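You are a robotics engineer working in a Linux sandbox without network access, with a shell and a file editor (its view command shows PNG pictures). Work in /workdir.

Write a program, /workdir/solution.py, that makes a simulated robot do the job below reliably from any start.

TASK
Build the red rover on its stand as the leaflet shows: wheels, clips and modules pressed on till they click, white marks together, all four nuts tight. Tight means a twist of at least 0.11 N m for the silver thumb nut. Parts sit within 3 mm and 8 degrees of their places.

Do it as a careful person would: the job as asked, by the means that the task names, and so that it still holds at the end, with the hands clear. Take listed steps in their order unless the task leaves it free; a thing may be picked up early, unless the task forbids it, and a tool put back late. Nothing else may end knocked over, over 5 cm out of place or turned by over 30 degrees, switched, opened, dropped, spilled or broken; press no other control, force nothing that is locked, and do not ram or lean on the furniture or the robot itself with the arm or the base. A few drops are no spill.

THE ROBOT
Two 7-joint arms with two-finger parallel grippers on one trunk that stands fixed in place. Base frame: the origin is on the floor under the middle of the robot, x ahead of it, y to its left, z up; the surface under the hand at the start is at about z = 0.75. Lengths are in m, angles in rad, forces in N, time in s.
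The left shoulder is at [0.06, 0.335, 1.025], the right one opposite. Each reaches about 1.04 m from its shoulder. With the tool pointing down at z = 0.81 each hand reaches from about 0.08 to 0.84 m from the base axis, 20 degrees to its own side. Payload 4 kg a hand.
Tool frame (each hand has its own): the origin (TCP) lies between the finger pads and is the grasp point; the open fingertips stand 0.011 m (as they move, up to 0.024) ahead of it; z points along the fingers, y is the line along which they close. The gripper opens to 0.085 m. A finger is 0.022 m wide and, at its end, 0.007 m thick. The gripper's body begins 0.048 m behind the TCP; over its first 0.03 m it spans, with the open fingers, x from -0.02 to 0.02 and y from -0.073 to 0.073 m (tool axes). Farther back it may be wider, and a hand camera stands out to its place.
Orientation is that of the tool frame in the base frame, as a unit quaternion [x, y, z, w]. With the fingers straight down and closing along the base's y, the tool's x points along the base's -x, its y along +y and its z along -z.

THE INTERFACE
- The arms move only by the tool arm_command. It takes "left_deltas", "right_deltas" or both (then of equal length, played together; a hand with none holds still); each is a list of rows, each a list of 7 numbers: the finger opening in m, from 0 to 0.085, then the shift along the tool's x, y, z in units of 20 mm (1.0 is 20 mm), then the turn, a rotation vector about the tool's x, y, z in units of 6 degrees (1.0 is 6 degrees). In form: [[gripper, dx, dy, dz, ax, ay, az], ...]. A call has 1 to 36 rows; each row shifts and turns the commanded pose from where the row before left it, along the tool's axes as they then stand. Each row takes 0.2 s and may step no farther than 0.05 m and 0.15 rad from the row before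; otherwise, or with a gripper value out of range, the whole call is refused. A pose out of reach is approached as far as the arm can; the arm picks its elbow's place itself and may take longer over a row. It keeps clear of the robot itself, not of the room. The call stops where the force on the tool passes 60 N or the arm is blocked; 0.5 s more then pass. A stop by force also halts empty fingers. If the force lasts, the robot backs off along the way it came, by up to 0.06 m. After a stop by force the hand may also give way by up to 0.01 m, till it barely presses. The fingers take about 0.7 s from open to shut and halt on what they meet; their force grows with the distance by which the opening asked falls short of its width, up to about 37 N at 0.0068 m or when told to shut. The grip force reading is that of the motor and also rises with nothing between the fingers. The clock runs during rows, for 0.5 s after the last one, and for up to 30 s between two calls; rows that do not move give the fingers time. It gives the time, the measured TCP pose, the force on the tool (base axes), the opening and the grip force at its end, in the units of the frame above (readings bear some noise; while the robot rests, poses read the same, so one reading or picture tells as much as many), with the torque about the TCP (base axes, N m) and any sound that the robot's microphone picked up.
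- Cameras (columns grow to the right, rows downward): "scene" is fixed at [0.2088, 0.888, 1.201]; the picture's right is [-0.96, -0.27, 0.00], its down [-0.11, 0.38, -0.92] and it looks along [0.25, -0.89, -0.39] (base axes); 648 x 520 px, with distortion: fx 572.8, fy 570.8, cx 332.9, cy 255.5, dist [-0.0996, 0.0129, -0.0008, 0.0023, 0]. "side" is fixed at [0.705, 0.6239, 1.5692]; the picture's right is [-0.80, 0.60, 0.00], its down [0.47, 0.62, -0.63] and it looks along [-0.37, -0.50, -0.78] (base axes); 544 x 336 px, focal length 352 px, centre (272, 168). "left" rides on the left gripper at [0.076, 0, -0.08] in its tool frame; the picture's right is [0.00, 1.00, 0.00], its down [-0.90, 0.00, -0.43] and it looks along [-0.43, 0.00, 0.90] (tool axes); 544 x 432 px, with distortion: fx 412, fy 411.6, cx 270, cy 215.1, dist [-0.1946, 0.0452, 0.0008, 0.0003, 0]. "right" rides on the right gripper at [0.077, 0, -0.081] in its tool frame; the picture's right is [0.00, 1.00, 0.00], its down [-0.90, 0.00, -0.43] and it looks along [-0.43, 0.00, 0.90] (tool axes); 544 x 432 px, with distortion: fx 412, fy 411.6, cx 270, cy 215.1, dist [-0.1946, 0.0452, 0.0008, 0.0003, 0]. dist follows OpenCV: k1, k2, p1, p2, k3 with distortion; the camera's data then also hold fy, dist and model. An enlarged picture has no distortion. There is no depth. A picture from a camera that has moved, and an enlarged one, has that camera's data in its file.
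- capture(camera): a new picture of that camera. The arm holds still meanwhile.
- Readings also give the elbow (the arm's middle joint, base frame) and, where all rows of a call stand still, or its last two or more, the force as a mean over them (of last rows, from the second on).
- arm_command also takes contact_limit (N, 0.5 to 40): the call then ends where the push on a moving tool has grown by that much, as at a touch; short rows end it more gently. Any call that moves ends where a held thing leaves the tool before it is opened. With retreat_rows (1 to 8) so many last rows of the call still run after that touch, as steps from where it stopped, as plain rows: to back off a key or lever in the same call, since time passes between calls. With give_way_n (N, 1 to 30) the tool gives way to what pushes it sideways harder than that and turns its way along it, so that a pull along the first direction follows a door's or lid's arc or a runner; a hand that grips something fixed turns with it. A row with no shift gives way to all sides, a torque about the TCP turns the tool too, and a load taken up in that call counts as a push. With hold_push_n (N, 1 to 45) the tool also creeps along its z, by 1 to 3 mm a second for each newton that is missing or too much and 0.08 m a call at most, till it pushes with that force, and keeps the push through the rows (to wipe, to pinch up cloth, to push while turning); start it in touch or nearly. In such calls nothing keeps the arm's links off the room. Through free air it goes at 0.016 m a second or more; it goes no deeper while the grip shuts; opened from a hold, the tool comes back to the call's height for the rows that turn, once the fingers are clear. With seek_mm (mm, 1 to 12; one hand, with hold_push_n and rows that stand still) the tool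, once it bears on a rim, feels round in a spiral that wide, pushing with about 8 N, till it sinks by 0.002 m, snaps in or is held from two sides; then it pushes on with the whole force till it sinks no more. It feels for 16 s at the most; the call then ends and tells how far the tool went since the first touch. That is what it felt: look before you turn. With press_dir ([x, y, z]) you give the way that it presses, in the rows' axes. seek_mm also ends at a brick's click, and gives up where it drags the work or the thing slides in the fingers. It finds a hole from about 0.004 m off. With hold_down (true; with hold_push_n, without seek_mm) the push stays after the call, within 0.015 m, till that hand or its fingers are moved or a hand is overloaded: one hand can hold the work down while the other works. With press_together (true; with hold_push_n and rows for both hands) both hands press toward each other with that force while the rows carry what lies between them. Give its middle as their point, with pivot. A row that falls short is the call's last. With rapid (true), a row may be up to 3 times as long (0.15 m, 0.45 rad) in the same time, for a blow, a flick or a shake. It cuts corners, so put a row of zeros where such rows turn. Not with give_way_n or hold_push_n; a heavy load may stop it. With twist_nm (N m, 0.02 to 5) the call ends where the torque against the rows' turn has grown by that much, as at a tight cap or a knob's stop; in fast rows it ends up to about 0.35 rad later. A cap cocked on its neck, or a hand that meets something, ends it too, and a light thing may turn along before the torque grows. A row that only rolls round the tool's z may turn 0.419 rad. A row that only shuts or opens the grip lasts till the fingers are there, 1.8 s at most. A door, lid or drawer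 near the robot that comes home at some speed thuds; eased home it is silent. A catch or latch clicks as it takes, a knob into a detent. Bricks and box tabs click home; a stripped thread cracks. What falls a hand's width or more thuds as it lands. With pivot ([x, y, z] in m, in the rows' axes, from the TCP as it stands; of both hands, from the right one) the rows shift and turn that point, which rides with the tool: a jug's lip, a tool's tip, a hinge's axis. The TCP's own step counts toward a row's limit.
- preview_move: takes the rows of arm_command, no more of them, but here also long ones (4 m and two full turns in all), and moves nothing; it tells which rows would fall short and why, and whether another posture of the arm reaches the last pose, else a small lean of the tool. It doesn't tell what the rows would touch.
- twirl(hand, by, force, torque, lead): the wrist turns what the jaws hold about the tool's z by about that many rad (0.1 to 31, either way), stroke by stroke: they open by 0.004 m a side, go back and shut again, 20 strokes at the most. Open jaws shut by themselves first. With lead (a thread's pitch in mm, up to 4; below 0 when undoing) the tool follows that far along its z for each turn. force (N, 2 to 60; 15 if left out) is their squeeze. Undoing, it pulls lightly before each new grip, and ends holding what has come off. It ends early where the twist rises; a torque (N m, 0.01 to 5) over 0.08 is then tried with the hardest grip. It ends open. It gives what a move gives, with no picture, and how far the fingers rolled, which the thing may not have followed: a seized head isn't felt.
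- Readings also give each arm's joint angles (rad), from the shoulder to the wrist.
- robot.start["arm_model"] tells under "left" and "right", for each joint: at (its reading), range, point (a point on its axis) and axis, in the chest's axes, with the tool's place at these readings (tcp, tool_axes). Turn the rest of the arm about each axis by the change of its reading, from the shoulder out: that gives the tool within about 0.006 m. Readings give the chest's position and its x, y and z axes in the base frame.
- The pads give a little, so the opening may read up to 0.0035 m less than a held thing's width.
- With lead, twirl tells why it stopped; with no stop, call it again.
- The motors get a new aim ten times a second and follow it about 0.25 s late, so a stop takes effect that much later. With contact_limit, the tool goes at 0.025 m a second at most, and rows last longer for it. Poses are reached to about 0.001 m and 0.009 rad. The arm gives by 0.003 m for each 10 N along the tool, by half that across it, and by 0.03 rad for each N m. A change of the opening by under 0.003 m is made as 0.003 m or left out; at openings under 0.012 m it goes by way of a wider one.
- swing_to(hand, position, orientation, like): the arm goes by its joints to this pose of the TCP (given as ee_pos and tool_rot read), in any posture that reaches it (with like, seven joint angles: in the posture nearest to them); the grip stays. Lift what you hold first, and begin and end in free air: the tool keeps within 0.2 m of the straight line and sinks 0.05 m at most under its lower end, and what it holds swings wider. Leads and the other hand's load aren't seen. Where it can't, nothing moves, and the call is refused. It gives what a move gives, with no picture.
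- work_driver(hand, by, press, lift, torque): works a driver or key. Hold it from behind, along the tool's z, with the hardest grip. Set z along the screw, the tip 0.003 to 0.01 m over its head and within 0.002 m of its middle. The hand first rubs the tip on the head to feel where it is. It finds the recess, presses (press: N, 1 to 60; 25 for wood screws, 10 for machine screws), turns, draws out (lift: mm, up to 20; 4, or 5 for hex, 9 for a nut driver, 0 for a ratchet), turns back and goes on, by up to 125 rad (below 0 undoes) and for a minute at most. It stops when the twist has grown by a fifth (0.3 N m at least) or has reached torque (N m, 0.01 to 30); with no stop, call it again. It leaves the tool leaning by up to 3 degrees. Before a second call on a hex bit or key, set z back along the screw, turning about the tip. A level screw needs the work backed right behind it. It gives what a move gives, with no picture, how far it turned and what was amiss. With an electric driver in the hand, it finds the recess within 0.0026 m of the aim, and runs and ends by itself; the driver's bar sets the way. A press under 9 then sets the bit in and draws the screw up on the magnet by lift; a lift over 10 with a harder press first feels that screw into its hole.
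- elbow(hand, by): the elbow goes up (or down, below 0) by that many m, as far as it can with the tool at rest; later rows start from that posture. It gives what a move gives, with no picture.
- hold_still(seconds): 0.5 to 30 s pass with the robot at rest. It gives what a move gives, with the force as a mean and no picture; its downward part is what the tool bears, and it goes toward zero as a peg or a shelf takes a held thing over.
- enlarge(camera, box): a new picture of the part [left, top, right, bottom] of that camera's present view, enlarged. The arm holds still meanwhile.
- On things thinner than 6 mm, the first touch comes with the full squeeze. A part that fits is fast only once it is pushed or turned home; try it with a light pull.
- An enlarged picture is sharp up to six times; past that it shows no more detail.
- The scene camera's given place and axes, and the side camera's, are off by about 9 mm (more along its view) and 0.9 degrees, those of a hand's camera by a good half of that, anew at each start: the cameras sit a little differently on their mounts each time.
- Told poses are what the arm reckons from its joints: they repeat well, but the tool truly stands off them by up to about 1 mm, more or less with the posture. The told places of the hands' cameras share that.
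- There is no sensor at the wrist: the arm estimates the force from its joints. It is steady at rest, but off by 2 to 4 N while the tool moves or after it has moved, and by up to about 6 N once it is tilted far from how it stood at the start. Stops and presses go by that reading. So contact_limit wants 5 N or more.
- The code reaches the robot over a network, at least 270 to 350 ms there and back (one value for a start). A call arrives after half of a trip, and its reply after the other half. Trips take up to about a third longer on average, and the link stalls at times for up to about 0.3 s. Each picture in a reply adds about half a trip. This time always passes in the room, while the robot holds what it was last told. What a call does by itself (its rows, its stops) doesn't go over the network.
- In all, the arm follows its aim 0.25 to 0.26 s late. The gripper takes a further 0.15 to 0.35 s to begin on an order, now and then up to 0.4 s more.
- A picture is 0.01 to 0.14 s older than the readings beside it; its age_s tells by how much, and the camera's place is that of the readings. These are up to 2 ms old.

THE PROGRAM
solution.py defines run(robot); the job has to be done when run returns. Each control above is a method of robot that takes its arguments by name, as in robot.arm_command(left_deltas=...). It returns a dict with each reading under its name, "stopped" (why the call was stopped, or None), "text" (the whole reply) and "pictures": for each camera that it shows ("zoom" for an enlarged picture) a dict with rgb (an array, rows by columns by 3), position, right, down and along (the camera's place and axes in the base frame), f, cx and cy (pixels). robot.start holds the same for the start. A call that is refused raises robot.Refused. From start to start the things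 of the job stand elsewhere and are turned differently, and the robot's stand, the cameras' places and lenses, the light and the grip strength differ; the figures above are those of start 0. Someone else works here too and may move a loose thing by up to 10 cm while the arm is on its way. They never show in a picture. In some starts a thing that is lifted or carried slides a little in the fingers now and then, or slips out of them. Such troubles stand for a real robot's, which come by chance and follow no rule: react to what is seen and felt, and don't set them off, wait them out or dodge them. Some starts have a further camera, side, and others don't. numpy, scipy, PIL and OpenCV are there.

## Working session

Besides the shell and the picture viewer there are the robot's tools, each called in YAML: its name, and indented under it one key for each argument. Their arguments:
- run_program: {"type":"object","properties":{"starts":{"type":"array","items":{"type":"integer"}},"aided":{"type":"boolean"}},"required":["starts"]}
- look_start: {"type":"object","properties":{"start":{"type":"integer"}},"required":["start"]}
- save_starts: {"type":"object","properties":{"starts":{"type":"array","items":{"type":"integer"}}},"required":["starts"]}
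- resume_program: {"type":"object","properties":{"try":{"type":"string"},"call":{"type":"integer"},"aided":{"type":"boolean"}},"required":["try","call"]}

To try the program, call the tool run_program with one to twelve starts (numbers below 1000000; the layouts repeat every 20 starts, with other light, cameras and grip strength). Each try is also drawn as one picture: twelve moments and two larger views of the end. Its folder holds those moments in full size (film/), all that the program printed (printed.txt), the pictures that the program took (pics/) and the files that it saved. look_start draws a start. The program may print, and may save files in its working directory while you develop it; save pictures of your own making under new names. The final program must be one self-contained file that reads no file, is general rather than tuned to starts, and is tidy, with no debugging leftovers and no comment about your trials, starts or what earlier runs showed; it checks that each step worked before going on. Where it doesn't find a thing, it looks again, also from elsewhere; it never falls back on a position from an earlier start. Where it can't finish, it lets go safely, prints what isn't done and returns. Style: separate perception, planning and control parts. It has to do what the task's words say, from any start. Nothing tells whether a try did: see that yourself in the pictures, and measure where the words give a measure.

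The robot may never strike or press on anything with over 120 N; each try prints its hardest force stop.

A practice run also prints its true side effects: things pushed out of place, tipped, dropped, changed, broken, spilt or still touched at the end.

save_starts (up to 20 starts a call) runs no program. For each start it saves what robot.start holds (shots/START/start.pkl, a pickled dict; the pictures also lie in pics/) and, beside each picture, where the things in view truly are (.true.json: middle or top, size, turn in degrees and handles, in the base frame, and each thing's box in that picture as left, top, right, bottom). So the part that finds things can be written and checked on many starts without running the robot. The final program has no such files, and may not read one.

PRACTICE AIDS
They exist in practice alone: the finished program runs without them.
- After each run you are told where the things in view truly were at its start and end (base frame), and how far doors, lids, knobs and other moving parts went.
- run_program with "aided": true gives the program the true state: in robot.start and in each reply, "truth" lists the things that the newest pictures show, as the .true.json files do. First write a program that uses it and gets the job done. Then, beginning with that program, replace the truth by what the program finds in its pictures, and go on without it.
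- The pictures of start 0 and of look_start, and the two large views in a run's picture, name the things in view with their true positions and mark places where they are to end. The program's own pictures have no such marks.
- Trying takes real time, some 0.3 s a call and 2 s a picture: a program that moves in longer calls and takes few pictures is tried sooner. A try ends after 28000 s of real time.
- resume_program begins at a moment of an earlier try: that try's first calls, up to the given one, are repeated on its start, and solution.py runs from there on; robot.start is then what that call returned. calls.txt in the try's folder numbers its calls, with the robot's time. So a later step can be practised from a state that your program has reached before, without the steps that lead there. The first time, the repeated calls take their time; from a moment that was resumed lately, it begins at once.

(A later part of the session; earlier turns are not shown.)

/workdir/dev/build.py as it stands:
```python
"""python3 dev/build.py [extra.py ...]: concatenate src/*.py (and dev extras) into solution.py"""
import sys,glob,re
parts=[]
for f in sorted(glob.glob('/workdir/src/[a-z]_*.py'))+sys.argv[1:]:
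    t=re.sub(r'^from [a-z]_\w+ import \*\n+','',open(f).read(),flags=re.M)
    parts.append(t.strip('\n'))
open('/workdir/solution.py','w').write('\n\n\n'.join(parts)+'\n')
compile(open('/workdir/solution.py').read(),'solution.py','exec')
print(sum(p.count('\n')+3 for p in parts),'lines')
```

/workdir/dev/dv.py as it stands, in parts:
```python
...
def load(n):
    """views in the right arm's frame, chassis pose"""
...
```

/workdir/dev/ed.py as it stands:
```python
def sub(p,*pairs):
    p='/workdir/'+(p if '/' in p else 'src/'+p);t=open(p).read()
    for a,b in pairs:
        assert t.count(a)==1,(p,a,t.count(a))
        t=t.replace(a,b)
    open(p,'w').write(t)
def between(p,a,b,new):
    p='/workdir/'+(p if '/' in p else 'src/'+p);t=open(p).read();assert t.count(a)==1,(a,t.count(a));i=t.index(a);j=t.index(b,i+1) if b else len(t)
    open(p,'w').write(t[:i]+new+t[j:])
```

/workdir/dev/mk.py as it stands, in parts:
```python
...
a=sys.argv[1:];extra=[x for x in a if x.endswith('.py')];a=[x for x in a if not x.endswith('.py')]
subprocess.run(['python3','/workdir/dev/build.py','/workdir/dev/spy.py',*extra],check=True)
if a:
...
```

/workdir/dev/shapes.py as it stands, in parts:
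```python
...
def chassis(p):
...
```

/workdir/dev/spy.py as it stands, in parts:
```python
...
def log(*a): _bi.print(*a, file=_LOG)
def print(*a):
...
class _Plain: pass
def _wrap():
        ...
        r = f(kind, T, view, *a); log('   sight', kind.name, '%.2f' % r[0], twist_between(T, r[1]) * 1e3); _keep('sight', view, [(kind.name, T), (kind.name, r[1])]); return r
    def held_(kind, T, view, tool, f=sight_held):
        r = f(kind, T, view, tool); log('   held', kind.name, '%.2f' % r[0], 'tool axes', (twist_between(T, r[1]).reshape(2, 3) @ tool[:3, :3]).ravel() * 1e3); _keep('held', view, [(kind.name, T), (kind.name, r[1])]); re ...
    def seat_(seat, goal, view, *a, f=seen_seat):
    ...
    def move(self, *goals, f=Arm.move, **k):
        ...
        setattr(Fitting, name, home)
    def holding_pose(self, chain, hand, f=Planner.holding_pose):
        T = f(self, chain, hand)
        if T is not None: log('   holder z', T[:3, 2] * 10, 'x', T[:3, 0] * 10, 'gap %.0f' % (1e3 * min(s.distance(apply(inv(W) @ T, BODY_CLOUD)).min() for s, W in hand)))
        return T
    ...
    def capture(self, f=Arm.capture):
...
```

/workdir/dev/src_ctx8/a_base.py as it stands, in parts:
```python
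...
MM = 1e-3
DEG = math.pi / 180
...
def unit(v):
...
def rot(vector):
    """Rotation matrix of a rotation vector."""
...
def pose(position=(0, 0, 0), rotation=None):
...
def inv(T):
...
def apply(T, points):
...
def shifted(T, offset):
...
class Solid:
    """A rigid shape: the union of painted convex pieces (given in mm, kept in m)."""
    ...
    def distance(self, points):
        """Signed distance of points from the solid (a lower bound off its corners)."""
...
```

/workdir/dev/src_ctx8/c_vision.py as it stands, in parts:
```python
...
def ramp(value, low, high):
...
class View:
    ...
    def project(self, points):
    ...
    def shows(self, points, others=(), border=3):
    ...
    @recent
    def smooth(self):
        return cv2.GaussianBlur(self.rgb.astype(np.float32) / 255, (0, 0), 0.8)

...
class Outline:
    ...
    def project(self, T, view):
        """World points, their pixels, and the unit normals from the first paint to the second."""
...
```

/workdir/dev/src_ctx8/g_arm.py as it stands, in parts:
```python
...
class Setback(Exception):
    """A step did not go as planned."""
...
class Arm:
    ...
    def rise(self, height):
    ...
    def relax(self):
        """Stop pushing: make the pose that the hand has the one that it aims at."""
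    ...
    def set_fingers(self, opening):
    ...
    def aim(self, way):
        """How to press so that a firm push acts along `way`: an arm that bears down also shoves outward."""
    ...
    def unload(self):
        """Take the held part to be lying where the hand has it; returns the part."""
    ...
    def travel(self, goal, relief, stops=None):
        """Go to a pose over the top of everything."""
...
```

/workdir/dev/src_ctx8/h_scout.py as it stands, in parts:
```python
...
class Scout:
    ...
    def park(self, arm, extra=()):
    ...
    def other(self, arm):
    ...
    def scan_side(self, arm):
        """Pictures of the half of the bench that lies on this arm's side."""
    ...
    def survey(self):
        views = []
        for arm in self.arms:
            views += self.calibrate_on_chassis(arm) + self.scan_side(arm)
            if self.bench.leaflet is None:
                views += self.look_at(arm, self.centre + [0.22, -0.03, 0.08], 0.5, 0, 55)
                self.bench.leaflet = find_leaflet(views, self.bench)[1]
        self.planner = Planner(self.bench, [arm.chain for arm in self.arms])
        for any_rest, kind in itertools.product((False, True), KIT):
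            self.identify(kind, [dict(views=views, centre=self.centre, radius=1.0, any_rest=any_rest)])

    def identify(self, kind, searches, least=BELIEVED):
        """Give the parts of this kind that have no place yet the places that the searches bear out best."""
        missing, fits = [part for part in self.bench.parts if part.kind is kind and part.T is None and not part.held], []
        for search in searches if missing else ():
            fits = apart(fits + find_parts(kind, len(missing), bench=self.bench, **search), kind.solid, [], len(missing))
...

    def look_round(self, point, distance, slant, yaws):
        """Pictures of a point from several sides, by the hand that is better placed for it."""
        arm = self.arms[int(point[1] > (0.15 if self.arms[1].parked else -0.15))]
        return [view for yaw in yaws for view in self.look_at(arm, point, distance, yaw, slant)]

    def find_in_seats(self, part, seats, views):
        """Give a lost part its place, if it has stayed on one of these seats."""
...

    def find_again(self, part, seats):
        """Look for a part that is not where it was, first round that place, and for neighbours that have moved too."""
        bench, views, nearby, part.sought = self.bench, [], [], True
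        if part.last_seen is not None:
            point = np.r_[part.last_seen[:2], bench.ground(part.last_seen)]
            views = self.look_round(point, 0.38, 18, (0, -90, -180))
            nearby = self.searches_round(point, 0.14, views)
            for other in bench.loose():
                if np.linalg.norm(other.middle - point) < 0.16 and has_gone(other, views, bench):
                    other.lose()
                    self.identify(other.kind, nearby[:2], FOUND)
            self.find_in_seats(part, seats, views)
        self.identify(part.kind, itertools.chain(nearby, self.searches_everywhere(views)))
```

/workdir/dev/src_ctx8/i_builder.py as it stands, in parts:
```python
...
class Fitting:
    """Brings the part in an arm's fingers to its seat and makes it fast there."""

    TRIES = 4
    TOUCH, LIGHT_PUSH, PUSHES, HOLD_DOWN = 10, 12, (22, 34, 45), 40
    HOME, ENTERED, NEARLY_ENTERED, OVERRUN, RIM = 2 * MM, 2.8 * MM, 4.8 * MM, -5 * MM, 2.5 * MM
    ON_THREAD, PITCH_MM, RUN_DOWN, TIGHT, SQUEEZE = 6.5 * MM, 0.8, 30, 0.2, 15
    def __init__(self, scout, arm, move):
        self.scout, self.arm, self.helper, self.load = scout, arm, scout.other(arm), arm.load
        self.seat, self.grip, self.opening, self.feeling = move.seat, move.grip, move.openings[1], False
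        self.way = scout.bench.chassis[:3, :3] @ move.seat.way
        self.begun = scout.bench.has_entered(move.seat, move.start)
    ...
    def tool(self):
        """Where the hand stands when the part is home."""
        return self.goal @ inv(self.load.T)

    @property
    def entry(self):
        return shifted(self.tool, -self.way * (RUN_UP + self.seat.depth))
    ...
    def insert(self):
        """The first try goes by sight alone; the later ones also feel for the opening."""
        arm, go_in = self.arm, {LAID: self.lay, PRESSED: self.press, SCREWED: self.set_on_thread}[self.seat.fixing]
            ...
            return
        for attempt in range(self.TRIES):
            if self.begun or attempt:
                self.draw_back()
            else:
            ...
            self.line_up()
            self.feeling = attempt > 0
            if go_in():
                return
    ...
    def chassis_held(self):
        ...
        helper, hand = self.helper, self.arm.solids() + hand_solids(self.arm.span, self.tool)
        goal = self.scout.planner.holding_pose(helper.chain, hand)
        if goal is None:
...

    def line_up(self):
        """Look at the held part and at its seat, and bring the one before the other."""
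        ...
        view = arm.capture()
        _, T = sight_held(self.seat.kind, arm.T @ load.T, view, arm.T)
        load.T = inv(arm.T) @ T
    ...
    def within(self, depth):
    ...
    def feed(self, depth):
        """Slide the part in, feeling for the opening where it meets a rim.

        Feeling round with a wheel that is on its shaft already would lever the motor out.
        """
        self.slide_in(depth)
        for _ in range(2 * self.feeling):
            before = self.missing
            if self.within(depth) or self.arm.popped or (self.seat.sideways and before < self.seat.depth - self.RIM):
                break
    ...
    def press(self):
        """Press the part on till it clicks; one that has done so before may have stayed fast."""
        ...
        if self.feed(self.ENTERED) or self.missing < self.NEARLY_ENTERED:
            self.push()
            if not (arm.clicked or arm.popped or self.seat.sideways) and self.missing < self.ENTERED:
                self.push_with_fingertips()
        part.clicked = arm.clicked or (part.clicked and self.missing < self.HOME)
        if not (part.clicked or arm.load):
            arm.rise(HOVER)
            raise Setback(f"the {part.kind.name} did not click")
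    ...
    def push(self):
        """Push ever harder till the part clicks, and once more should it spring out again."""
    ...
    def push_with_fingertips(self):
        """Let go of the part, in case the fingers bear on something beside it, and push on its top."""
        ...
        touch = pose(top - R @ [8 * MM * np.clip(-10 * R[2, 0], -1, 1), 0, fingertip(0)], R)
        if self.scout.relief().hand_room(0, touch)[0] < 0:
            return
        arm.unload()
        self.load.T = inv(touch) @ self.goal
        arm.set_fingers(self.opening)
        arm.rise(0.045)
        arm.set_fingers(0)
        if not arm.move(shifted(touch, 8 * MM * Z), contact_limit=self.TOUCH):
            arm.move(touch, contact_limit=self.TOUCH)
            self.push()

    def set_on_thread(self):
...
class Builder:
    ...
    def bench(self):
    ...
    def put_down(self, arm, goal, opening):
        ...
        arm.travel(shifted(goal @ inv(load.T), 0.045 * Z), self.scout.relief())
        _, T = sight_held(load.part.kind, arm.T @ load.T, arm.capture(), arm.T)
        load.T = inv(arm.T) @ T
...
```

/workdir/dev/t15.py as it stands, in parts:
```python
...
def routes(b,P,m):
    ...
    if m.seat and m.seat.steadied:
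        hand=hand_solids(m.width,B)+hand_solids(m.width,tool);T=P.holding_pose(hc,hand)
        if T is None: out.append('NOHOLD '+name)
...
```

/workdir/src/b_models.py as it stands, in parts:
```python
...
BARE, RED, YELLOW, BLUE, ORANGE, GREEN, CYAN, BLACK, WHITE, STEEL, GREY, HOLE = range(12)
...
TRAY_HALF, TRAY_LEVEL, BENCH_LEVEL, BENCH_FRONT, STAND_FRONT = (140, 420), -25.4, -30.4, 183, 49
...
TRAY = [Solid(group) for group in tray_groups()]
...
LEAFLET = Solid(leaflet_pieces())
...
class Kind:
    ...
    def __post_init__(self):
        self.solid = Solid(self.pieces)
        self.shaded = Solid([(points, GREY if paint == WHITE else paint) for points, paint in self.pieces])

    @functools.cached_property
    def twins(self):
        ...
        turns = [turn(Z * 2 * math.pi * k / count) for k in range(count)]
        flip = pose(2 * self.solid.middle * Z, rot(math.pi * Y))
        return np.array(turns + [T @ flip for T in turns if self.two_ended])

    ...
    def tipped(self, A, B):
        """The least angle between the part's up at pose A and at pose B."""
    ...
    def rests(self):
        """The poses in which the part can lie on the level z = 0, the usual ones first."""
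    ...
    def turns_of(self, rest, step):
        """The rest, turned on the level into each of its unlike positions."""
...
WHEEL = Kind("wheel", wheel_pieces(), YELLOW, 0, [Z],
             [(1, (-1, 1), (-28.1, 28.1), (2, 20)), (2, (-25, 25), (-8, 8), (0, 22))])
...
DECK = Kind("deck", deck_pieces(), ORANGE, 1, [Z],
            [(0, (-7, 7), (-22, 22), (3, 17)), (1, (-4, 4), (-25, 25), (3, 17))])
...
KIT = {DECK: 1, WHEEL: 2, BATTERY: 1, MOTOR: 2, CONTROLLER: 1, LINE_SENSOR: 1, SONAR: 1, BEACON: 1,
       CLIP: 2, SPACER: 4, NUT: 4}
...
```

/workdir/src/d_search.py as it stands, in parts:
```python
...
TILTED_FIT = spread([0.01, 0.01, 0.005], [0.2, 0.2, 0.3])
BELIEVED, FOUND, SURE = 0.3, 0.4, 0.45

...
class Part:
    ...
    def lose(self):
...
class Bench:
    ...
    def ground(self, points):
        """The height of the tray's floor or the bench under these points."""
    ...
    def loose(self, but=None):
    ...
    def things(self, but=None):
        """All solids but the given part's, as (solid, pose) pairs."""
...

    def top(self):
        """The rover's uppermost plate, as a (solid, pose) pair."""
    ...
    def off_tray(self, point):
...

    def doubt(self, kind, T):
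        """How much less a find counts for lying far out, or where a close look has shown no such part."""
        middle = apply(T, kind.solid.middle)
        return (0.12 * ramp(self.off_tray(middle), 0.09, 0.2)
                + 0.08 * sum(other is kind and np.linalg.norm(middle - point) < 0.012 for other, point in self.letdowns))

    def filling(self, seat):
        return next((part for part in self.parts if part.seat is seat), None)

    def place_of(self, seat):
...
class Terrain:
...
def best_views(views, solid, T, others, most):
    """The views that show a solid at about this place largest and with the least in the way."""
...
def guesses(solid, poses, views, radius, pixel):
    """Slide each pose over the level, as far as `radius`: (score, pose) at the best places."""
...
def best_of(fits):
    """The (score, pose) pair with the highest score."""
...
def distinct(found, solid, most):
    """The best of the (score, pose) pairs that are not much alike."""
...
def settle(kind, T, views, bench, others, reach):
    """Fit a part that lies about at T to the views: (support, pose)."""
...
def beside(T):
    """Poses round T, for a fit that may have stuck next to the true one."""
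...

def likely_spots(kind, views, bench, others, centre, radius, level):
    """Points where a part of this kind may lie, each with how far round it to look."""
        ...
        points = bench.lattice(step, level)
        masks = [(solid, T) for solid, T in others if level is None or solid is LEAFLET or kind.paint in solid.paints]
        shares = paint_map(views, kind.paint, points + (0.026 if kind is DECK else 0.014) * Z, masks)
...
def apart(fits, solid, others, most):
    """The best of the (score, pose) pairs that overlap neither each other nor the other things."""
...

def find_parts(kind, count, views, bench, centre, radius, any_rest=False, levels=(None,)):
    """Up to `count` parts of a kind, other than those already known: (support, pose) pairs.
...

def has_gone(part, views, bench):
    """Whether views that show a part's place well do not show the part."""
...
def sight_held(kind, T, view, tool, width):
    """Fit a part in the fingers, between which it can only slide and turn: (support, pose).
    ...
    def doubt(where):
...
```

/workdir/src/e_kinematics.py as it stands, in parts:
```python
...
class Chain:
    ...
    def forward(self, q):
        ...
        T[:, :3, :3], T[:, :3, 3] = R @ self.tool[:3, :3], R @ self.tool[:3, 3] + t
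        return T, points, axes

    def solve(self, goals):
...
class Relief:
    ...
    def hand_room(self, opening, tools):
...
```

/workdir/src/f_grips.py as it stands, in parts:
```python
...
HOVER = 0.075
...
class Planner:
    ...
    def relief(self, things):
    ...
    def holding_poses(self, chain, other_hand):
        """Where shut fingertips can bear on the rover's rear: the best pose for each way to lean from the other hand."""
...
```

```bash
cd /workdir/dev && cat > p1.py <<'EOF'
from ed import *
sub('i_builder.py',
('''        self.seat, self.grip, self.opening, self.feeling = move.seat, move.grip, move.openings[1], False
''','''        self.seat, self.grip, self.opening = move.seat, move.grip, move.openings[1]
        self.feeling, self.sidestep = False, np.zeros(3)
'''),
('''        return self.goal @ inv(self.load.T)

    @property
    def entry''','''        return shifted(self.goal @ inv(self.load.T), self.sidestep)

    @property
    def entry'''),
('''    TRIES = 4
    TOUCH, LIGHT''','''    TOUCH, LIGHT'''),
('''HOME, ENTERED, NEARLY_ENTERED, OVERRUN, RIM = 2 * MM, 2.8 * MM, 4.8 * MM, -5 * MM, 2.5 * MM''',
 '''HOME, ENTERED, NEARLY_ENTERED, OVERRUN, SIDESTEP = 2 * MM, 2.8 * MM, 4.8 * MM, -5 * MM, 1.5 * MM'''),
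('''        """The first try goes by sight alone; the later ones also feel for the opening."""''',
 '''        """The first try goes by sight alone; the later ones also feel for the opening, or try beside it."""'''),
('''        for attempt in range(self.TRIES):
            if self.begun or attempt:
''','''        sidesteps = [step * axis for axis in self.seat.beside or [0 * X] for step in (self.SIDESTEP, -self.SIDESTEP)]
        for attempt, sidestep in enumerate([0 * X, 0 * X, *sidesteps]):
            self.feeling, self.sidestep = attempt > 0 and not self.seat.beside, self.scout.bench.chassis[:3, :3] @ sidestep
            if self.begun or attempt:
'''),
('''            self.feeling = attempt > 0
            if go_in''','''            if go_in'''),
('''sight_held(self.seat.kind, arm.T @ load.T, view, arm.T)''','''sight_held(self.seat.kind, arm.T @ load.T, view, arm.T, load.width)'''),
('''sight_held(load.part.kind, arm.T @ load.T, arm.capture(), arm.T)''','''sight_held(load.part.kind, arm.T @ load.T, arm.capture(), arm.T, load.width)'''),
('''        """Slide the part in, feeling for the opening where it meets a rim.

        Feeling round with a wheel that is on its shaft already would lever the motor out.
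        """
''','''        """Slide the part in, feeling for the opening where it meets a rim."""
'''),
('''            if self.within(depth) or self.arm.popped or (self.seat.sideways and before < self.seat.depth - self.RIM):''',
 '''            if self.within(depth) or self.arm.popped:'''),
('''            self.push()
            if not (arm.clicked or arm.popped or self.seat.sideways) and self.missing < self.ENTERED:
                self.push_with_fingertips()
        part.clicked = arm.clicked or (part.clicked and self.missing < self.HOME)
''','''            self.push()
        stayed = part.clicked and self.missing < self.HOME
        if not (arm.clicked or arm.popped or self.seat.sideways) and self.missing < self.ENTERED:
            self.push_with_fingertips()
        part.clicked = arm.clicked or stayed
'''),
('''        if self.scout.relief().hand_room(0, touch)[0] < 0:
            return
        arm.unload()
        self.load.T = inv(touch) @ self.goal
        arm.set_fingers(self.opening)
        arm.rise(0.045)
        arm.set_fingers(0)
        if not arm.move(shifted(touch, 8 * MM * Z), contact_limit=self.TOUCH):
            arm.move(touch, contact_limit=self.TOUCH)
            self.push()
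''','''        free = self.scout.relief().hand_room(0, touch)[0] >= 0
        arm.unload().T = self.goal
        self.load.T, self.sidestep = inv(touch) @ self.goal, np.zeros(3)
        arm.set_fingers(self.opening)
        arm.rise(0.045)
        if free:
            arm.set_fingers(0)
            if not arm.move(shifted(touch, 8 * MM * Z), contact_limit=self.TOUCH):
                arm.move(touch, contact_limit=self.TOUCH)
                self.push()
'''))
between('i_builder.py','''        goal = self.scout.planner.holding_pose(''','''    def line_up''','''        try:
            goal = self.bring_helper(hand)
            try:
                helper.move(shifted(goal, -3 * MM * Z), contact_limit=self.TOUCH)
                helper.press(helper.aim(-Z - 0.35 * self.seat.sideways * self.way), self.HOLD_DOWN, 8, hold_down=True)
                yield
            finally:
                helper.relax()
                helper.rise(HOVER)
        finally:
            with contextlib.suppress(Setback):
                self.scout.park(helper, hand)

    def bring_helper(self, hand):
        """Bring the other hand's fingertips close over the rover's rear; returns the pose in which they touch it."""
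        self.helper.set_fingers(0)
        for goal in self.scout.planner.holding_poses(self.helper.chain, hand):
            with contextlib.suppress(Setback):
                self.helper.travel(shifted(goal, HOVER * Z), self.scout.relief(hand))
                if not self.helper.move(shifted(goal, 0.015 * Z)):
                    return goal
        raise Setback("the rover cannot be held down")

''')
sub('dev/spy.py',
('''def held_(kind, T, view, tool, f=sight_held):
        r = f(kind, T, view, tool);''','''def held_(kind, T, view, tool, width, f=sight_held):
        r = f(kind, T, view, tool, width);'''),
('''    def holding_pose(self, chain, hand, f=Planner.holding_pose):
        T = f(self, chain, hand)
        if T is not None: log(''','''    def holding_poses(self, chain, hand, f=Planner.holding_poses):
        Ts = f(self, chain, hand)
        for T in Ts[:1] if len(hand) > 1 else (): log('''),
('''        return T
    Planner.holding_pose = holding_pose''','''        return Ts
    Planner.holding_poses = holding_poses'''))
sub('dev/t15.py',('T=P.holding_pose(hc,hand)','T=(P.holding_poses(hc,hand)+[None])[0]'))
EOF
python3 p1.py && python3 build.py && export OMP_NUM_THREADS=1 && (nohup python3 t15.py 0 1 2 3 4 5 6 7 8 9 > /tmp/t15a.txt 2>&1 &) ; (OMP_NUM_THREADS=1 nohup python3 t15.py 10 11 12 13 14 15 16 17 18 19 > /tmp/t15b.txt 2>&1 &); ls seen*; cat ../src/e_kinematics.py
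```

```text
2558 lines
seen0.pkl
seen10.pkl
seen11.pkl
seen12.pkl
seen13.pkl
seen14.pkl
seen15.pkl
seen16.pkl
seen17.pkl
seen18.pkl
seen19.pkl
seen21.pkl
seen22.pkl
seen23.pkl
seen4.pkl
seen5.pkl
seen6.pkl
seen7.pkl
seen8.pkl
seen9.pkl
from d_search import *


# ======================================================================================
# Planning: reach and routes
# ======================================================================================

DOWN = np.diag([-1.0, 1.0, -1.0])
ROW_SHIFT, ROW_TURN = 0.04, 0.13
WIDE_BERTH = 12


def upright_tool(yaw, tilt=0.0):
    """Fingers down, leaning by `tilt` the way that the hand's camera looks, which is `yaw`."""
    return rot(yaw * Z) @ rot(-tilt * Y) @ DOWN


def backed_off(T, distance):
    return shifted(T, -distance * T[:3, 2])


def straight(A, B, shift=ROW_SHIFT, angle=ROW_TURN):
    """Poses from A (left out) to B."""
    twist = twist_between(A, B)
    count = max(1, math.ceil(np.linalg.norm(twist[:3]) / shift), math.ceil(np.linalg.norm(twist[3:]) / angle))
    return [nudged(A, twist * (i + 1) / count) for i in range(count)]


class Chain:
    """The kinematics of one arm, worked for many postures at once."""

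    EASY = np.array([0, 0.5, 0, 1.4, 0, 1.2, 0])
    SWIVEL, ROLL = 2, 6

    def __init__(self, model, chest):
        self.at, self.limits = np.array(model["at"]), np.array(model["range"])
        self.limits[3, 0], self.limits[5, 0] = 0.25, 0.1
        self.points = apply(chest, model["point"])
        self.side = np.sign(self.points[0, 1])
        self.axes = np.array([unit(chest[:3, :3] @ axis) for axis in model["axis"]])
        self.skews = np.array([np.cross(np.eye(3), axis) for axis in self.axes])
        u, _, vt = np.linalg.svd(np.transpose(model["tool_axes"]))
        self.tool = chest @ pose(model["tcp"], u @ vt)

    def forward(self, q):
        """Tool poses, and a point and the axis of each joint."""
        angles = (np.atleast_2d(q) - self.at)[..., None, None]
        turns = np.eye(3) + np.sin(angles) * self.skews + (1 - np.cos(angles)) * (self.skews @ self.skews)
        R, t = np.eye(3), np.zeros(3)
        points, axes = np.empty((2, len(angles), 7, 3))
        for j in range(7):
            points[:, j], axes[:, j] = R @ self.points[j] + t, R @ self.axes[j]
            R = R @ turns[:, j]
            t = points[:, j] - R @ self.points[j]
        T = np.tile(np.eye(4), (len(angles), 1, 1))
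        T[:, :3, :3], T[:, :3, 3] = R @ self.tool[:3, :3], R @ self.tool[:3, 3] + t
        return T, points, axes

    def solve(self, goals):
        """Elbow-up postures for these tool poses, and their strain (inf where out of reach)."""
        goals = np.reshape(goals, (-1, 4, 4))
        q = np.tile(self.EASY, (len(goals), 1))
        for _ in range(22):
            T, points, axes = self.forward(q)
            error = np.c_[goals[:, :3, 3] - T[:, :3, 3], 0.3 * cross(T[:, :3, 2], goals[:, :3, 2])]
            swings = axes - (axes * T[:, None, :3, 2]).sum(2, keepdims=True) * T[:, None, :3, 2]
            J = np.concatenate([cross(axes, T[:, None, :3, 3] - points), 0.3 * swings], 2)
            J[:, [self.SWIVEL, self.ROLL]] = 0
            step = np.linalg.solve(J @ J.transpose(0, 2, 1) + 2e-4 * np.eye(7), J @ error[..., None])[..., 0]
            q = np.clip(q + step / np.maximum(1, np.abs(step).max(1) / 0.45)[:, None], *self.limits.T)
        T, points, axes = self.forward(q)
        q[:, self.ROLL] = np.arctan2((cross(T[:, :3, 0], goals[:, :3, 0]) * axes[:, self.ROLL]).sum(1),
                                     (T[:, :3, 0] * goals[:, :3, 0]).sum(1))
        room = np.minimum(q - self.limits[:, 0], self.limits[:, 1] - q)
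        ahead, across = points[:, 5, 0], -self.side * points[:, 5, 1]
        strain = (ramp(room, 0.55, 0.1) ** 2).sum(1) + ramp(ahead, 0.22, 0.14) + ramp(across, 0.1, 0.36)
        usable = (np.linalg.norm(error, axis=1) < 0.002) & (room.min(1) > 0.1) & (ahead > 0.14) & (across < 0.36)
        return q, np.where(usable, strain, np.inf)

    def sweep(self, q_from, q_to):
        """Tool poses on the way by the joints from one posture to another."""
        change = q_to - q_from
        count = 2 + int(np.abs(change) @ [35, 35, 20, 28, 14, 18, 7])
        return self.forward(q_from + np.linspace(0, 1, count)[:, None] * change)[0]


@functools.lru_cache(200)
def stamp(solid, pose_bytes):
    """The first cell that a placed solid covers on a millimetre grid, and its heights from there on."""
    T = np.frombuffer(pose_bytes).reshape(4, 4)
    cells = apply(T, solid.vertices)[:, :2] / MM
    low, high = np.floor(cells.min(0)).astype(int), np.ceil(cells.max(0)).astype(int)
    return low, solid.tops(T, *(np.arange(a, b + 1) * MM for a, b in zip(low, high)))


class Relief:
    """The height of things on a millimetre grid, widened by each of several margins.

    What clears the relief at some pose also clears it all the way straight up from there.
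    """

    MARGINS = np.array([0, 1, 2, 4, 7, WIDE_BERTH])
    KERNELS = [cv2.getStructuringElement(shape, (3, 3)) for shape in (cv2.MORPH_CROSS, cv2.MORPH_RECT)]

    def __init__(self, things, floor=-1.0):
        stamps = [stamp(solid, np.ascontiguousarray(T).tobytes()) for solid, T in things]
        border = self.MARGINS[-1] + 1
        self.corner = np.min([low for low, _ in stamps], 0) - border
        self.size = np.max([low + tops.shape for low, tops in stamps], 0) + border - self.corner
        heights = np.full(self.size, floor, np.float32)
        for low, tops in stamps:
            i, j = low - self.corner
            patch = heights[i:i + tops.shape[0], j:j + tops.shape[1]]
            np.maximum(patch, tops, out=patch)
        self.layers = [heights]
        for margin in range(1, border):
            heights = cv2.dilate(heights, self.KERNELS[margin % 2]) + np.float32(MM)
            if margin in self.MARGINS:
                self.layers.append(heights)

    def room(self, cloud, poses):
        """For each pose of a cloud of points, the widest margin that it keeps (mm); -1 if it keeps none."""
        poses, cloud = np.float32(poses).reshape(-1, 4, 4), np.float32(cloud.T)
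        rooms = np.full(len(poses), self.MARGINS[-1])
        for first in range(0, len(poses), 64):
            world = poses[first:first + 64, :3, :3] @ cloud + poses[first:first + 64, :3, 3:]
            i, j = (np.clip(world[:, k] * 1000 + np.float32(0.5 - self.corner[k]), 0, self.size[k] - 1).astype(np.int32)
                    for k in (0, 1))
            cells, z = (i * int(self.size[1]) + j).ravel(), world[:, 2].ravel()
            close = np.flatnonzero(z <= self.layers[-1].ravel()[cells])
            for layer, kept in zip(self.layers[::-1], [*self.MARGINS[-2::-1], -1]):
                close = close[z[close] <= layer.ravel()[cells[close]]]
                rooms[first + close // cloud.shape[1]] = kept
        return rooms

    def body_room(self, tools):
        """The same for the hand's body, which is given a wider berth."""
        rooms = self.room(BODY_CLOUD, tools)
        return np.where(rooms < self.MARGINS[-1], rooms - 3, rooms)

    def hand_room(self, opening, tools):
        rooms = self.room(finger_cloud(round(opening / MM)), tools)
        left = rooms >= 0
        rooms[left] = np.minimum(rooms[left], self.body_room(np.reshape(tools, (-1, 4, 4))[left]))
        return rooms


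@functools.cache
def finger_cloud(opening_mm):
    solid = fingers(opening_mm)
    fine = solid.skin(2.5 * MM)
    return np.vstack([solid.skin(6 * MM), fine[fine[:, 2] > solid.high[2] - 8 * MM]])


BODY_CLOUD = np.vstack([PALM.skin(10 * MM), WRIST.skin(22 * MM)])


def route(chain, A, q_from, B, relief, opening, load):
    """Poses, the first over A and the last over B, between which the arm can swing clear of everything."""
    lowest, q_here = min(A[2, 3], B[2, 3]), chain.solve(A)[0][0]
    options = itertools.product((0, 0.015, 0.03, 0.05, 0.075, 0.1, 0.14, 0.19, 0.25),
                                ((1, True), (2, True), (2, False), (4, True), (4, False)))
    for rise, (legs, direct) in sorted(options, key=lambda option: option[0] + 0.035 * option[1][0]):
        ends = np.array([shifted(T, max(0, lowest + rise - T[2, 3]) * Z) for T in (A, B)])
        (q_first, q_last), strain = chain.solve(ends)
        q_first = q_from + wrap(q_first - q_here)
        stops = chain.forward(np.linspace(q_first, q_last, legs + 1))[0]
        axes = slice(0 if direct else 2, 3)
        stops[:, axes, 3] = np.linspace(*ends[:, axes, 3], legs + 1)
        stops[[0, -1]] = ends
        postures, strain = chain.solve(stops)
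        postures[0] = q_first
        if not np.isfinite(strain[int(np.allclose(ends[0], A)):]).all():
            continue
        sweeps = [chain.sweep(a, b) for a, b in zip(postures, postures[1:])]
        if all(swept[:, 2, 3].min() > swept[[0, -1], 2, 3].min() - 0.07
               and relief.hand_room(opening, swept).min() >= WIDE_BERTH
               and (load is None or relief.room(load, swept).min() >= WIDE_BERTH) for swept in sweeps):
            return list(stops)
    return None


def viewpoints(chain, target, distance, yaw, slant):
    """Reachable tool poses whose camera faces the target, those nearest to the wanted view first."""
    askew = math.acos(CAMERA_IN_TOOL[2, 2])
    poses, costs = [], []
    for swing, lean in itertools.product(np.arange(-180, 180, 15) * DEG, np.array([0, -12, 12, 24, 36]) * DEG):
        R = upright_tool(yaw + swing, slant + lean - askew)
        poses.append(pose(target - R @ (CAMERA_IN_TOOL[:3, 3] + distance * CAMERA_IN_TOOL[:3, 2]), R))
        costs.append(abs(swing) + 2 * abs(lean))
    costs = costs + chain.solve(poses)[1]
    return [poses[i] for i in np.argsort(costs) if np.isfinite(costs[i])]
```

```bash
cd /workdir/dev && cat > p2.py <<'EOF'
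from ed import *
between('d_search.py','''    def doubt(self, kind, T):''','''    def filling''','''    def doubt(self, kind, T):
        """How much less a find counts for lying far out, or where and as such a part was wrongly taken to lie."""
        middle = apply(T, kind.solid.middle)
        errors = [other for sort, other in self.letdowns
                  if sort is kind and np.linalg.norm(middle - apply(other, kind.solid.middle)) < 0.012]
        return (0.12 * ramp(self.off_tray(middle), 0.09, 0.2) + (apply(inv(self.tray), middle)[0] > BENCH_FRONT * MM)
                + sum(0.04 + 0.08 * (kind.tipped(T, other) < 0.3) for other in errors))

''')
sub('d_search.py',
('''    def top(self):''','''    def tall_things(self):
        return [(solid, T) for solid, T in self.things() if solid not in TRAY]

    def top(self):'''),
('BELIEVED, FOUND, SURE = 0.3, 0.4, 0.45','HINT, BELIEVED, FOUND, SURE = 0.2, 0.3, 0.4, 0.45'),
('''def likely_spots(kind, views, bench, others, centre, radius, level):''','''def likely_spots(kind, views, bench, centre, radius, level):'''),
('''        masks = [(solid, T) for solid, T in others if level is None or solid is LEAFLET or kind.paint in solid.paints]''',
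'''        masks = [(solid, T) for solid, T in bench.tall_things()
                 if level is None or solid is LEAFLET or kind.paint in solid.paints]'''))
between('d_search.py','''def find_parts(kind''','''def has_gone''','''def search_pixel(kind):
    return max(kind.solid.radius / (30 if kind is DECK else 16), 1.2 * MM)


def judged(kind, T, views, bench):
    """A part that may lie about at T, fitted to the best of the views: (support, pose)."""
    tall = bench.tall_things()
    seeing = best_views(views, kind.solid, T, tall, 4)
    score, T = settle(kind, T, seeing, bench, tall, 2.5 * search_pixel(kind)) if seeing else (0, T)
    return score - bench.doubt(kind, T), T


def parts_at(kind, count, views, bench, spots, rests):
    """Up to `count` parts of a kind, other than those already known, at these spots: (support, pose) pairs."""
    solid, tall, pixel = kind.solid, bench.tall_things(), search_pixel(kind)
    poses = [T for rest in rests for T in kind.turns_of(rest, min(15 * DEG, 3.2 * pixel / solid.radius))]
    found = []
    for spot, reach in spots:
        spot = spot + (0.008 * Z if kind is DECK else 0)
        seeing = best_views(views, solid, shifted(poses[0], spot), tall, 2 if len(poses) > 4 else 4)
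        if seeing:
            found += distinct(guesses(solid, [shifted(T, spot) for T in poses], seeing, reach, pixel), solid, 5)
    middles = np.reshape([apply(T, solid.middle) for _, T in found], (-1, 3))
    free = np.all([other.distance(apply(inv(T), middles)) > 2 * MM for other, T in tall], 0)
    fits, kept, candidates = [], [], distinct(itertools.compress(found, free), solid, 12 + 12 * count)
    while candidates and (len(kept) < count or kept[-1][0] < SURE):
        fits += [judged(kind, T, views, bench) for _, T in candidates[:6 + 2 * count]]
        kept, candidates = apart(fits, solid, tall, count), candidates[6 + 2 * count:]
    fits += [judged(kind, start, views, bench) for _, T in kept for start in beside(T)]
    return apart(fits, solid, tall, count)


def find_parts(kind, count, views, bench, centre, radius, any_rest=False, levels=(None,)):
    """The same anywhere round a centre, on the ground or else at the given heights."""
    spots = [spot for level in levels for spot in likely_spots(kind, views, bench, centre, radius, level)]
    return parts_at(kind, count, views, bench, spots, kind.rests if any_rest else kind.rests[:len(kind.ups)])


def identify_at(kind, T, views, bench):
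    """In which of all the possible ways close views show a part to lie, about where T is: (support, pose)."""
    spot = apply(T, kind.solid.middle)
    spot[2] = max(bench.ground(spot), apply(T, kind.solid.vertices)[:, 2].min())
    fits = [fit for rest in kind.rests for fit in parts_at(kind, 1, views, bench, [(spot, 0.015)], [rest])]
    score, T = best_of(fits + apart([judged(kind, T, views, bench)], kind.solid, bench.tall_things(), 1))
    return score, T @ kind.flip if kind is WHEEL and T is not None and bore_shows_outside(T, views) else T


def bore_shows_outside(T, views):
    """Whether a wheel lies the other way round than at T: only its inner face has a dark hole in the middle."""
    ring, votes = np.array([rot(angle * DEG * Z) @ X for angle in range(0, 360, 30)]), 0
    for view in views:
        facing = T[:3, 2] @ unit(view.eye - T[:3, 3])
        hub, disk = (apply(T, (facing > 0) * WHEEL.solid.high * Z + radius * ring) for radius in (1.2 * MM, 8 * MM))
        if abs(facing) > 0.3 and view.shows(np.r_[hub, disk]).all():
            votes += facing * (1 if view.brightness(hub).min() < 0.5 * np.median(view.brightness(disk)) else -1)
    return votes > 0


''')
sub('c_vision.py',('''    @recent
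    def smooth(self):''','''    def brightness(self, points):
        return self.smooth[tuple(np.round(self.project(points)).astype(int).T[::-1])].max(1)

    @recent
    def smooth(self):'''))
sub('b_models.py',('''        self.shaded = Solid([(points, GREY if paint == WHITE else paint) for points, paint in self.pieces])
''','''        self.shaded = Solid([(points, GREY if paint == WHITE else paint) for points, paint in self.pieces])
        self.flip = pose(2 * self.solid.middle * Z, rot(math.pi * Y))
'''),('''        flip = pose(2 * self.solid.middle * Z, rot(math.pi * Y))
        return np.array(turns + [T @ flip for''','''        return np.array(turns + [T @ self.flip for'''))
between('h_scout.py','''        for any_rest, kind in itertools.product((False, True), KIT):''','''    def look_round''','''        for any_rest, kind in itertools.product((False, True), KIT):
            missing = [part for part in self.bench.parts if part.kind is kind and part.T is None]
            fits = find_parts(kind, len(missing), views, self.bench, self.centre, 1.0, any_rest) if missing else ()
            for part, (score, T) in zip(missing, fits):
                part.T = T if score > BELIEVED else None

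''')
between('h_scout.py','''    def find_again''',None,'''    def track_down(self, part, searches, least):
        """Look closely at what the searches turn up, till something clearly is the part, or else take the likeliest."""
        kind, seen, (best, part.T) = part.kind, [], (least, None)
        for search in searches:
            for score, T in find_parts(kind, 2, bench=self.bench, **search):
                middle = apply(T, kind.solid.middle)
                if best < SURE and score > HINT and all(np.linalg.norm(middle - other) > 0.01 for other in seen):
                    seen.append(middle)
                    ...
''')
EOF
cat /tmp/t15a.txt /tmp/t15b.txt
```

```text
(no output)
```

```bash
cd /workdir/dev && python3 - <<'EOF'
t=open('p2.py').read()
i=t.index("between('h_scout.py','''    def find_again'''")
t=t[:i]+'''between('h_scout.py',"    def searches_everywhere",None,"""    def track_down(self, kind, searches):
        \\"\\"\\"Look closely at what the searches turn up, till something clearly is such a part: (support, pose).\\"\\"\\"
        fits = []
        leads = [fit for search in searches for fit in find_parts(kind, 2, bench=self.bench, **search) if fit[0] > HINT]
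        for _, T in apart(leads, kind.solid, [], 4):
            views = self.look_round(apply(T, kind.solid.middle), 0.2 + kind.solid.radius, 25, (0, -90, -180))
            fits.append(identify_at(kind, T, views or searches[0]["views"], self.bench))
            if fits[-1][0] > FOUND:
                break
            if fits[-1][0] < BELIEVED:
                self.bench.letdowns.append((kind, T))
        return best_of(fits)

    def find_again(self, part, seats):
        \\"\\"\\"Look for a part that is not where it was, first round that place, and for neighbours that have moved too.\\"\\"\\"
        bench, views, best, part.sought = self.bench, [], (BELIEVED, None), True
        if part.last_seen is not None:
            point = np.r_[part.last_seen[:2], bench.ground(part.last_seen)]
            views = self.look_round(point, 0.38, 18, (0, -90, -180))
            nearby = self.searches_round(point, 0.14, views)
            for other in bench.loose():
                if np.linalg.norm(other.middle - point) < 0.16 and has_gone(other, views, bench):
                    other.lose()
                    other.T = best_of([(FOUND, None), self.track_down(other.kind, nearby[:2])])[1]
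            best = best_of([best, self.find_in_seats(part, seats, views) or self.track_down(part.kind, nearby)])
        if best[0] < FOUND:
            views += [view for arm in self.arms for view in self.scan_side(arm)]
            best = best_of([best, self.track_down(part.kind, self.searches_round(self.centre, 1.0, views))])
        part.T = best[1]
""")
sub('h_scout.py',("""        \\"\\"\\"Give a lost part its place, if it has stayed on one of these seats.\\"\\"\\"
""","""        \\"\\"\\"Where a lost part is, if it has stayed on one of these seats: (support, pose), or else None.\\"\\"\\"
"""),("""            part.T = T

    def searches_round""","""            return max(score, FOUND), T

    def searches_round"""))
sub('i_builder.py',("self.bench.letdowns.append((part.kind, part.middle))","self.bench.letdowns.append((part.kind, part.T))"),
("""            part.failed_grips.append(move.grip)
            arm.set_fingers(move.openings[0])
""","""            part.failed_grips.append(move.grip)
            self.bench.letdowns.append((part.kind, found))
            arm.set_fingers(move.openings[0])
"""))
'''
open('p2.py','w').write(t)
EOF
python3 p2.py && cat /tmp/t15a.txt /tmp/t15b.txt; sed -n '/def survey/,$p' ../src/h_scout.py
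```

```text
0 54s motor R 4.7 w65 45^>45v | motor* L 7.9 w65 0>0 (13s) | sonar* R 5.3 w44 45v>45^
Traceback (most recent call last):
  File "/workdir/dev/t15.py", line 43, in <module>
    b,chains=bench_of(n);P=Planner(b,chains);out=[];t0=time.time()
             ~~~~~~~~^^^
  File "/workdir/dev/t15.py", line 4, in bench_of
    F=pickle.load(open(f'/workdir/dev/seen{n}.pkl','rb'));b=Bench(F[-1])
                  ~~~~^^^^^^^^^^^^^^^^^^^^^^^^^^^^^^^^^^
FileNotFoundError: [Errno 2] No such file or directory: '/workdir/dev/seen1.pkl'
    def survey(self):
        views = []
        for arm in self.arms:
            views += self.calibrate_on_chassis(arm) + self.scan_side(arm)
            if self.bench.leaflet is None:
                views += self.look_at(arm, self.centre + [0.22, -0.03, 0.08], 0.5, 0, 55)
                self.bench.leaflet = find_leaflet(views, self.bench)[1]
        self.planner = Planner(self.bench, [arm.chain for arm in self.arms])
        for any_rest, kind in itertools.product((False, True), KIT):
            missing = [part for part in self.bench.parts if part.kind is kind and part.T is None]
            fits = find_parts(kind, len(missing), views, self.bench, self.centre, 1.0, any_rest) if missing else ()
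            for part, (score, T) in zip(missing, fits):
                part.T = T if score > BELIEVED else None

    def look_round(self, point, distance, slant, yaws):
        """Pictures of a point from several sides, by the hand that is better placed for it."""
        arm = self.arms[int(point[1] > (0.15 if self.arms[1].parked else -0.15))]
        return [view for yaw in yaws for view in self.look_at(arm, point, distance, yaw, slant)]

    def find_in_seats(self, part, seats, views):
        """Where a lost part is, if it has stayed on one of these seats: (support, pose), or else None."""
        others = self.bench.things()
        fits = [seen_in_seat(seat, views, self.bench, others, raised) for seat in seats if seat.kind is part.kind
                for raised in np.arange(0, min(seat.depth, 0.023) + MM, 2.5 * MM)]
        score, T = best_of(fits)
        if score > 1.2 * BELIEVED and not any(overlaps(part.kind.solid, T, other.kind.solid, other.T)
                                              for other in self.bench.loose()):
            return max(score, FOUND), T

    def searches_round(self, point, radius, views):
        """Searches for a part near a point: lying as usual, lying anyhow, and fallen onto the rover."""
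        searches = [dict(views=views, centre=point, radius=radius, any_rest=any_rest) for any_rest in (False, True)]
        top = self.bench.top()[1][:3, 3]
        if np.linalg.norm((point - top)[:2]) < radius + 0.06:
            searches.append(dict(views=views, centre=top, radius=0.11, any_rest=True,
                                 levels=top[2] + np.arange(0, 50, 7) * MM))
        return searches

    def track_down(self, kind, searches):
        """Look closely at what the searches turn up, till something clearly is such a part: (support, pose)."""
        fits = []
        leads = [fit for search in searches for fit in find_parts(kind, 2, bench=self.bench, **search) if fit[0] > HINT]
        for _, T in apart(leads, kind.solid, [], 4):
            views = self.look_round(apply(T, kind.solid.middle), 0.2 + kind.solid.radius, 25, (0, -90, -180))
            fits.append(identify_at(kind, T, views or searches[0]["views"], self.bench))
            if fits[-1][0] > FOUND:
                break
            if fits[-1][0] < BELIEVED:
                self.bench.letdowns.append((kind, T))
        return best_of(fits)

    def find_again(self, part, seats):
        """Look for a part that is not where it was, first round that place, and for neighbours that have moved too."""
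        bench, views, best, part.sought = self.bench, [], (BELIEVED, None), True
        if part.last_seen is not None:
            point = np.r_[part.last_seen[:2], bench.ground(part.last_seen)]
            views = self.look_round(point, 0.38, 18, (0, -90, -180))
            nearby = self.searches_round(point, 0.14, views)
            for other in bench.loose():
                if np.linalg.norm(other.middle - point) < 0.16 and has_gone(other, views, bench):
                    other.lose()
                    other.T = best_of([(FOUND, None), self.track_down(other.kind, nearby[:2])])[1]
            best = best_of([best, self.find_in_seats(part, seats, views) or self.track_down(part.kind, nearby)])
        if best[0] < FOUND:
            views += [view for arm in self.arms for view in self.scan_side(arm)]
            best = best_of([best, self.track_down(part.kind, self.searches_round(self.centre, 1.0, views))])
        part.T = best[1]
```

```bash
cd /workdir/dev && python3 - <<'EOF'
from ed import *
sub('h_scout.py',("""        score, T = best_of(fits)
        if score > 1.2""","""        score, T = best_of((score - self.bench.doubt(part.kind, T), T) for score, T in fits)
        if score > 1.2"""))
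EOF
export OMP_NUM_THREADS=1; (nohup python3 t15.py 21 22 23 4 5 6 7 8 9 > /tmp/t15a.txt 2>&1 &); cat /tmp/t15b.txt; grep -n "===\|##\|FIT\|pop" ../runs/024_start32/log.txt | cut -c1-190 | head -70
```

```text
10 84s motor R 4.9 w65 30^>60v | motor* R 7.2 w65 30v>60^ | clip* L 6.6 w26 45^>45v | clip* L 8.1 w26 30v>60^ | nut* L 5.2 w22 15v>15v | nut* L 4.8 w22 15v>15v | beaco* R 8.2 w34 15^>0 (28s)
57:=== motor seat [-33.5 -46.   11.2] L cost 4.4 w65 open[77. 70.] 45^>45v from [549.9  30.  764.3] to [493.5 -34.5 791.5] (2s)
79:   FIT motor True missing 0.0 off [ 0.  -0.1  0. ]
85:=== motor STAGE R cost 7.5 w65 open[77. 73.] 0>0 from [ 512.  -203.8  764.4] to [385.   89.5 764.4] (3s)
96:## DROP motor lift [ 511.7 -202.7  846.5]
100:## Trying again: the motor has left the fingers.
110:=== motor STAGE R cost 7.5 w65 open[77. 73.] 0>0 from [ 511.4 -203.1  764.3] to [385.   89.5 764.4] (5s)
128:=== motor seat [-33.5  46.   11.2] R cost 4.2 w65 open[77. 73.] 30^>60v from [384.4  89.1 763.8] to [ 493.5 -126.5  791.5] (0s)
150:   FIT motor True missing 0.0 off [-0.1 -0.1  0. ]
156:=== clip STAGE R cost 8.0 w26 open[31.6 33.6] 30v>60^ from [ 285.9 -369.8  755.9] to [ 684.9 -440.6  749.9] (29s)
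176:=== clip seat [-36. -46.   0.] R cost 0.8 w26 open[37.6 33.6] 0>0 from [ 684.  -440.5  750.4] to [496.  -34.6 780.3] (0s)
205:   FIT clip True missing 0.0 off [ 0.7 -0.1  0. ]
211:=== clip STAGE R cost 8.2 w28 open[40. 36.] 0>0 from [ 552.6 -192.6  760.9] to [372.9  82.5 760.9] (7s)
221:## DROP clip lift [ 564.6 -196.4  807.7]
225:## Trying again: the clip has left the fingers.
235:=== clip STAGE R cost 8.2 w26 open[37.6 33.6] 0>0 from [ 544.1 -198.4  760.7] to [372.9  82.5 760.9] (9s)
253:=== clip seat [-36.  46.   0.] L cost 4.8 w26 open[37.6 33.6] 45^>45v from [372.8  82.2 761.4] to [ 496.  -126.6  780.3] (0s)
277:   FIT clip True missing -0.4 off [ 0.3  0.1 -0.4]
283:=== wheel seat [-55.   66.   11.2] R cost 1.7 w56 open[68.2 64.2] 45v>45^ from [ 389.8 -201.9  754.8] to [ 515.  -146.6  791.5] (1s)
299:## DROP wheel end [ 514.2 -171.   821.7]
303:## Trying again: the wheel has left the fingers.
314:=== wheel seat [-55.   66.   11.2] R cost 1.7 w56 open[68.2 64.2] 45v>45^ from [ 518.5 -213.7  754.6] to [ 515.  -146.6  791.5] (0s)
349:   FIT wheel False missing 10.1 off [  0.9 -10.1   1.1]
363:321 arm_c R x3 op0 d[0. 0. 0.] t826 p[ 515.4 -167.4  807.9] F[ -1.3 -11.   -0.6] w55.6 g40 {'hold_push_n': 12.0, 'press_dir': [0.72, -0.01, 0.69], 'seek_mm': 3.0}  the right tool went si
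366:   FIT wheel False missing -5.8 off [-0.4  5.8  6.7]
380:## Trying again: the wheel would not go in.
381:=== clip seat [-36.  46.   0.] R cost 1.4 w26 open[37.6 33.6] 0>0 from [ 496.  -126.6  780.3] to [ 496.  -126.6  780.3] (0s)
386:## Trying again: the clip is not where it was.
426:=== clip STAGE L cost 11.0 w26 open[37.6 33.6] 47v>30^ from [ 502.5 -121.1  830.2] to [505.1 405.4 755.9] (4s)
430:## Trying again: the clip is not where it was.
470:=== clip STAGE L cost 10.2 w12 open[24. 20.] 54v>30^ from [ 492.1 -122.4  832.4] to [378.   77.3 767.7] (8s)
474:## Trying again: the clip is not where it was.
514:## Trying again: no way was found to fit the clip.
554:## Trying again: no way was found to fit the clip.
594:=== clip seat [-36.  46.   0.] R cost 2.8 w26 open[37.6 33.6] 33>0 from [ 496.8 -116.7  793.7] to [ 496.  -126.6  780.3] (0s)
599:## Trying again: the clip is not where it was.
638:## Trying again: no way was found to fit the clip.
678:## Trying again: no way was found to fit the clip.
718:## Trying again: no way was found to fit the clip.
758:## Trying again: no way was found to fit the clip.
798:## Trying again: no way was found to fit the clip.
799:## Giving up: the clip could not be fitted.
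801:## Not fitted: clip, wheel, wheel, line sensor, battery, spacer, spacer, spacer, spacer, deck, nut, nut, nut, nut, beacon, sonar, controller.
```

```bash
cd /workdir/dev && python3 build.py && export OMP_NUM_THREADS=1 && sed -n 296,316p ../runs/024_start32/log.txt | cut -c1-170; python3 - <<'EOF'
from dv import *
A=pickle.load(open('/workdir/runs/024_start32/states.pkl','rb'));print(sorted(A))
EOF
```

```text
2597 lines
267 swing R t704 p[ 454.8 -201.6  855.8] F[-0.4 -1.2 -2.9] w56.0 g40   
268 swing R t709 p[ 514.9 -188.5  857.4] F[-0.1  0.5 -3. ] w56.0 g41   
269 arm_c R x1 op0 d[-18.3   0.   18.6] t710 p[ 514.2 -187.7  831.4] F[ 0.5 -0.6 -2.4] w56.0 g41   
## DROP wheel end [ 514.2 -171.   821.7]
270 arm_c R x1 op64 d[0. 0. 0.] t711 p[ 515.4 -188.2  831.6] F[ 0.2 -0.3 -1.5] w64.8 g0   
271 arm_c R x1 op0 d[0. 0. 0.] t713 p[ 515.4 -188.2  831.7] F[ 0.2 -0.3 -1.4] w0.0 g31   
273 arm_c R x2 op0 d[ 28.3  -0.2 -28.3] t716 p[ 514.9 -187.7  872. ] F[ 0.3 -0.8 -1.7] w0.0 g31   
## Trying again: the wheel has left the fingers.
274 arm_c R x1 op85 d[0. 0. 0.] t718 p[ 514.8 -188.1  871.4] F[-0.5 -0.9 -1.9] w85.2 g0   
275 swing R t722 p[ 464.9 -157.5 1025.8] F[-0.6 -0.5 -0.4] w85.2 g0   
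277 captu R pic53   
278 swing R t728 p[ 515.7 -119.8 1025.6] F[-0.5 -1.7 -1.5] w85.2 g0   
280 captu R pic54   
281 swing R t736 p[ 567.3 -171.8 1025. ] F[ 0.  -0.9 -0.9] w85.2 g0   
283 captu R pic55   
   inspect wheel 0.07 [ 0.2 -0.8 -0.1  3.5 -0.  -2.3]
   inspect wheel 0.10 [-0.   0.2  0.1 -0.6 -0.  -2.8]
   find wheel  near  | 0.73 [ 518.5 -213.7  765.6] up[-0. -0.  1.] 1s
=== wheel seat [-55.   66.   11.2] R cost 1.7 w56 open[68.2 64.2] 45v>45^ from [ 518.5 -213.7  754.6] to [ 515.  -146.6  791.5] (0s)
284 swing R t743 p[ 518.5 -223.7  855.8] F[-0.8  0.2 -1.7] w85.2 g0   
286 captu R pic56   
[66, 88, 111, 126, 148, 165, 194, 216, 231, 255, 283, 336, 387, 437, 487, 534, 581, 631, 678, 725, 772, 819]
```

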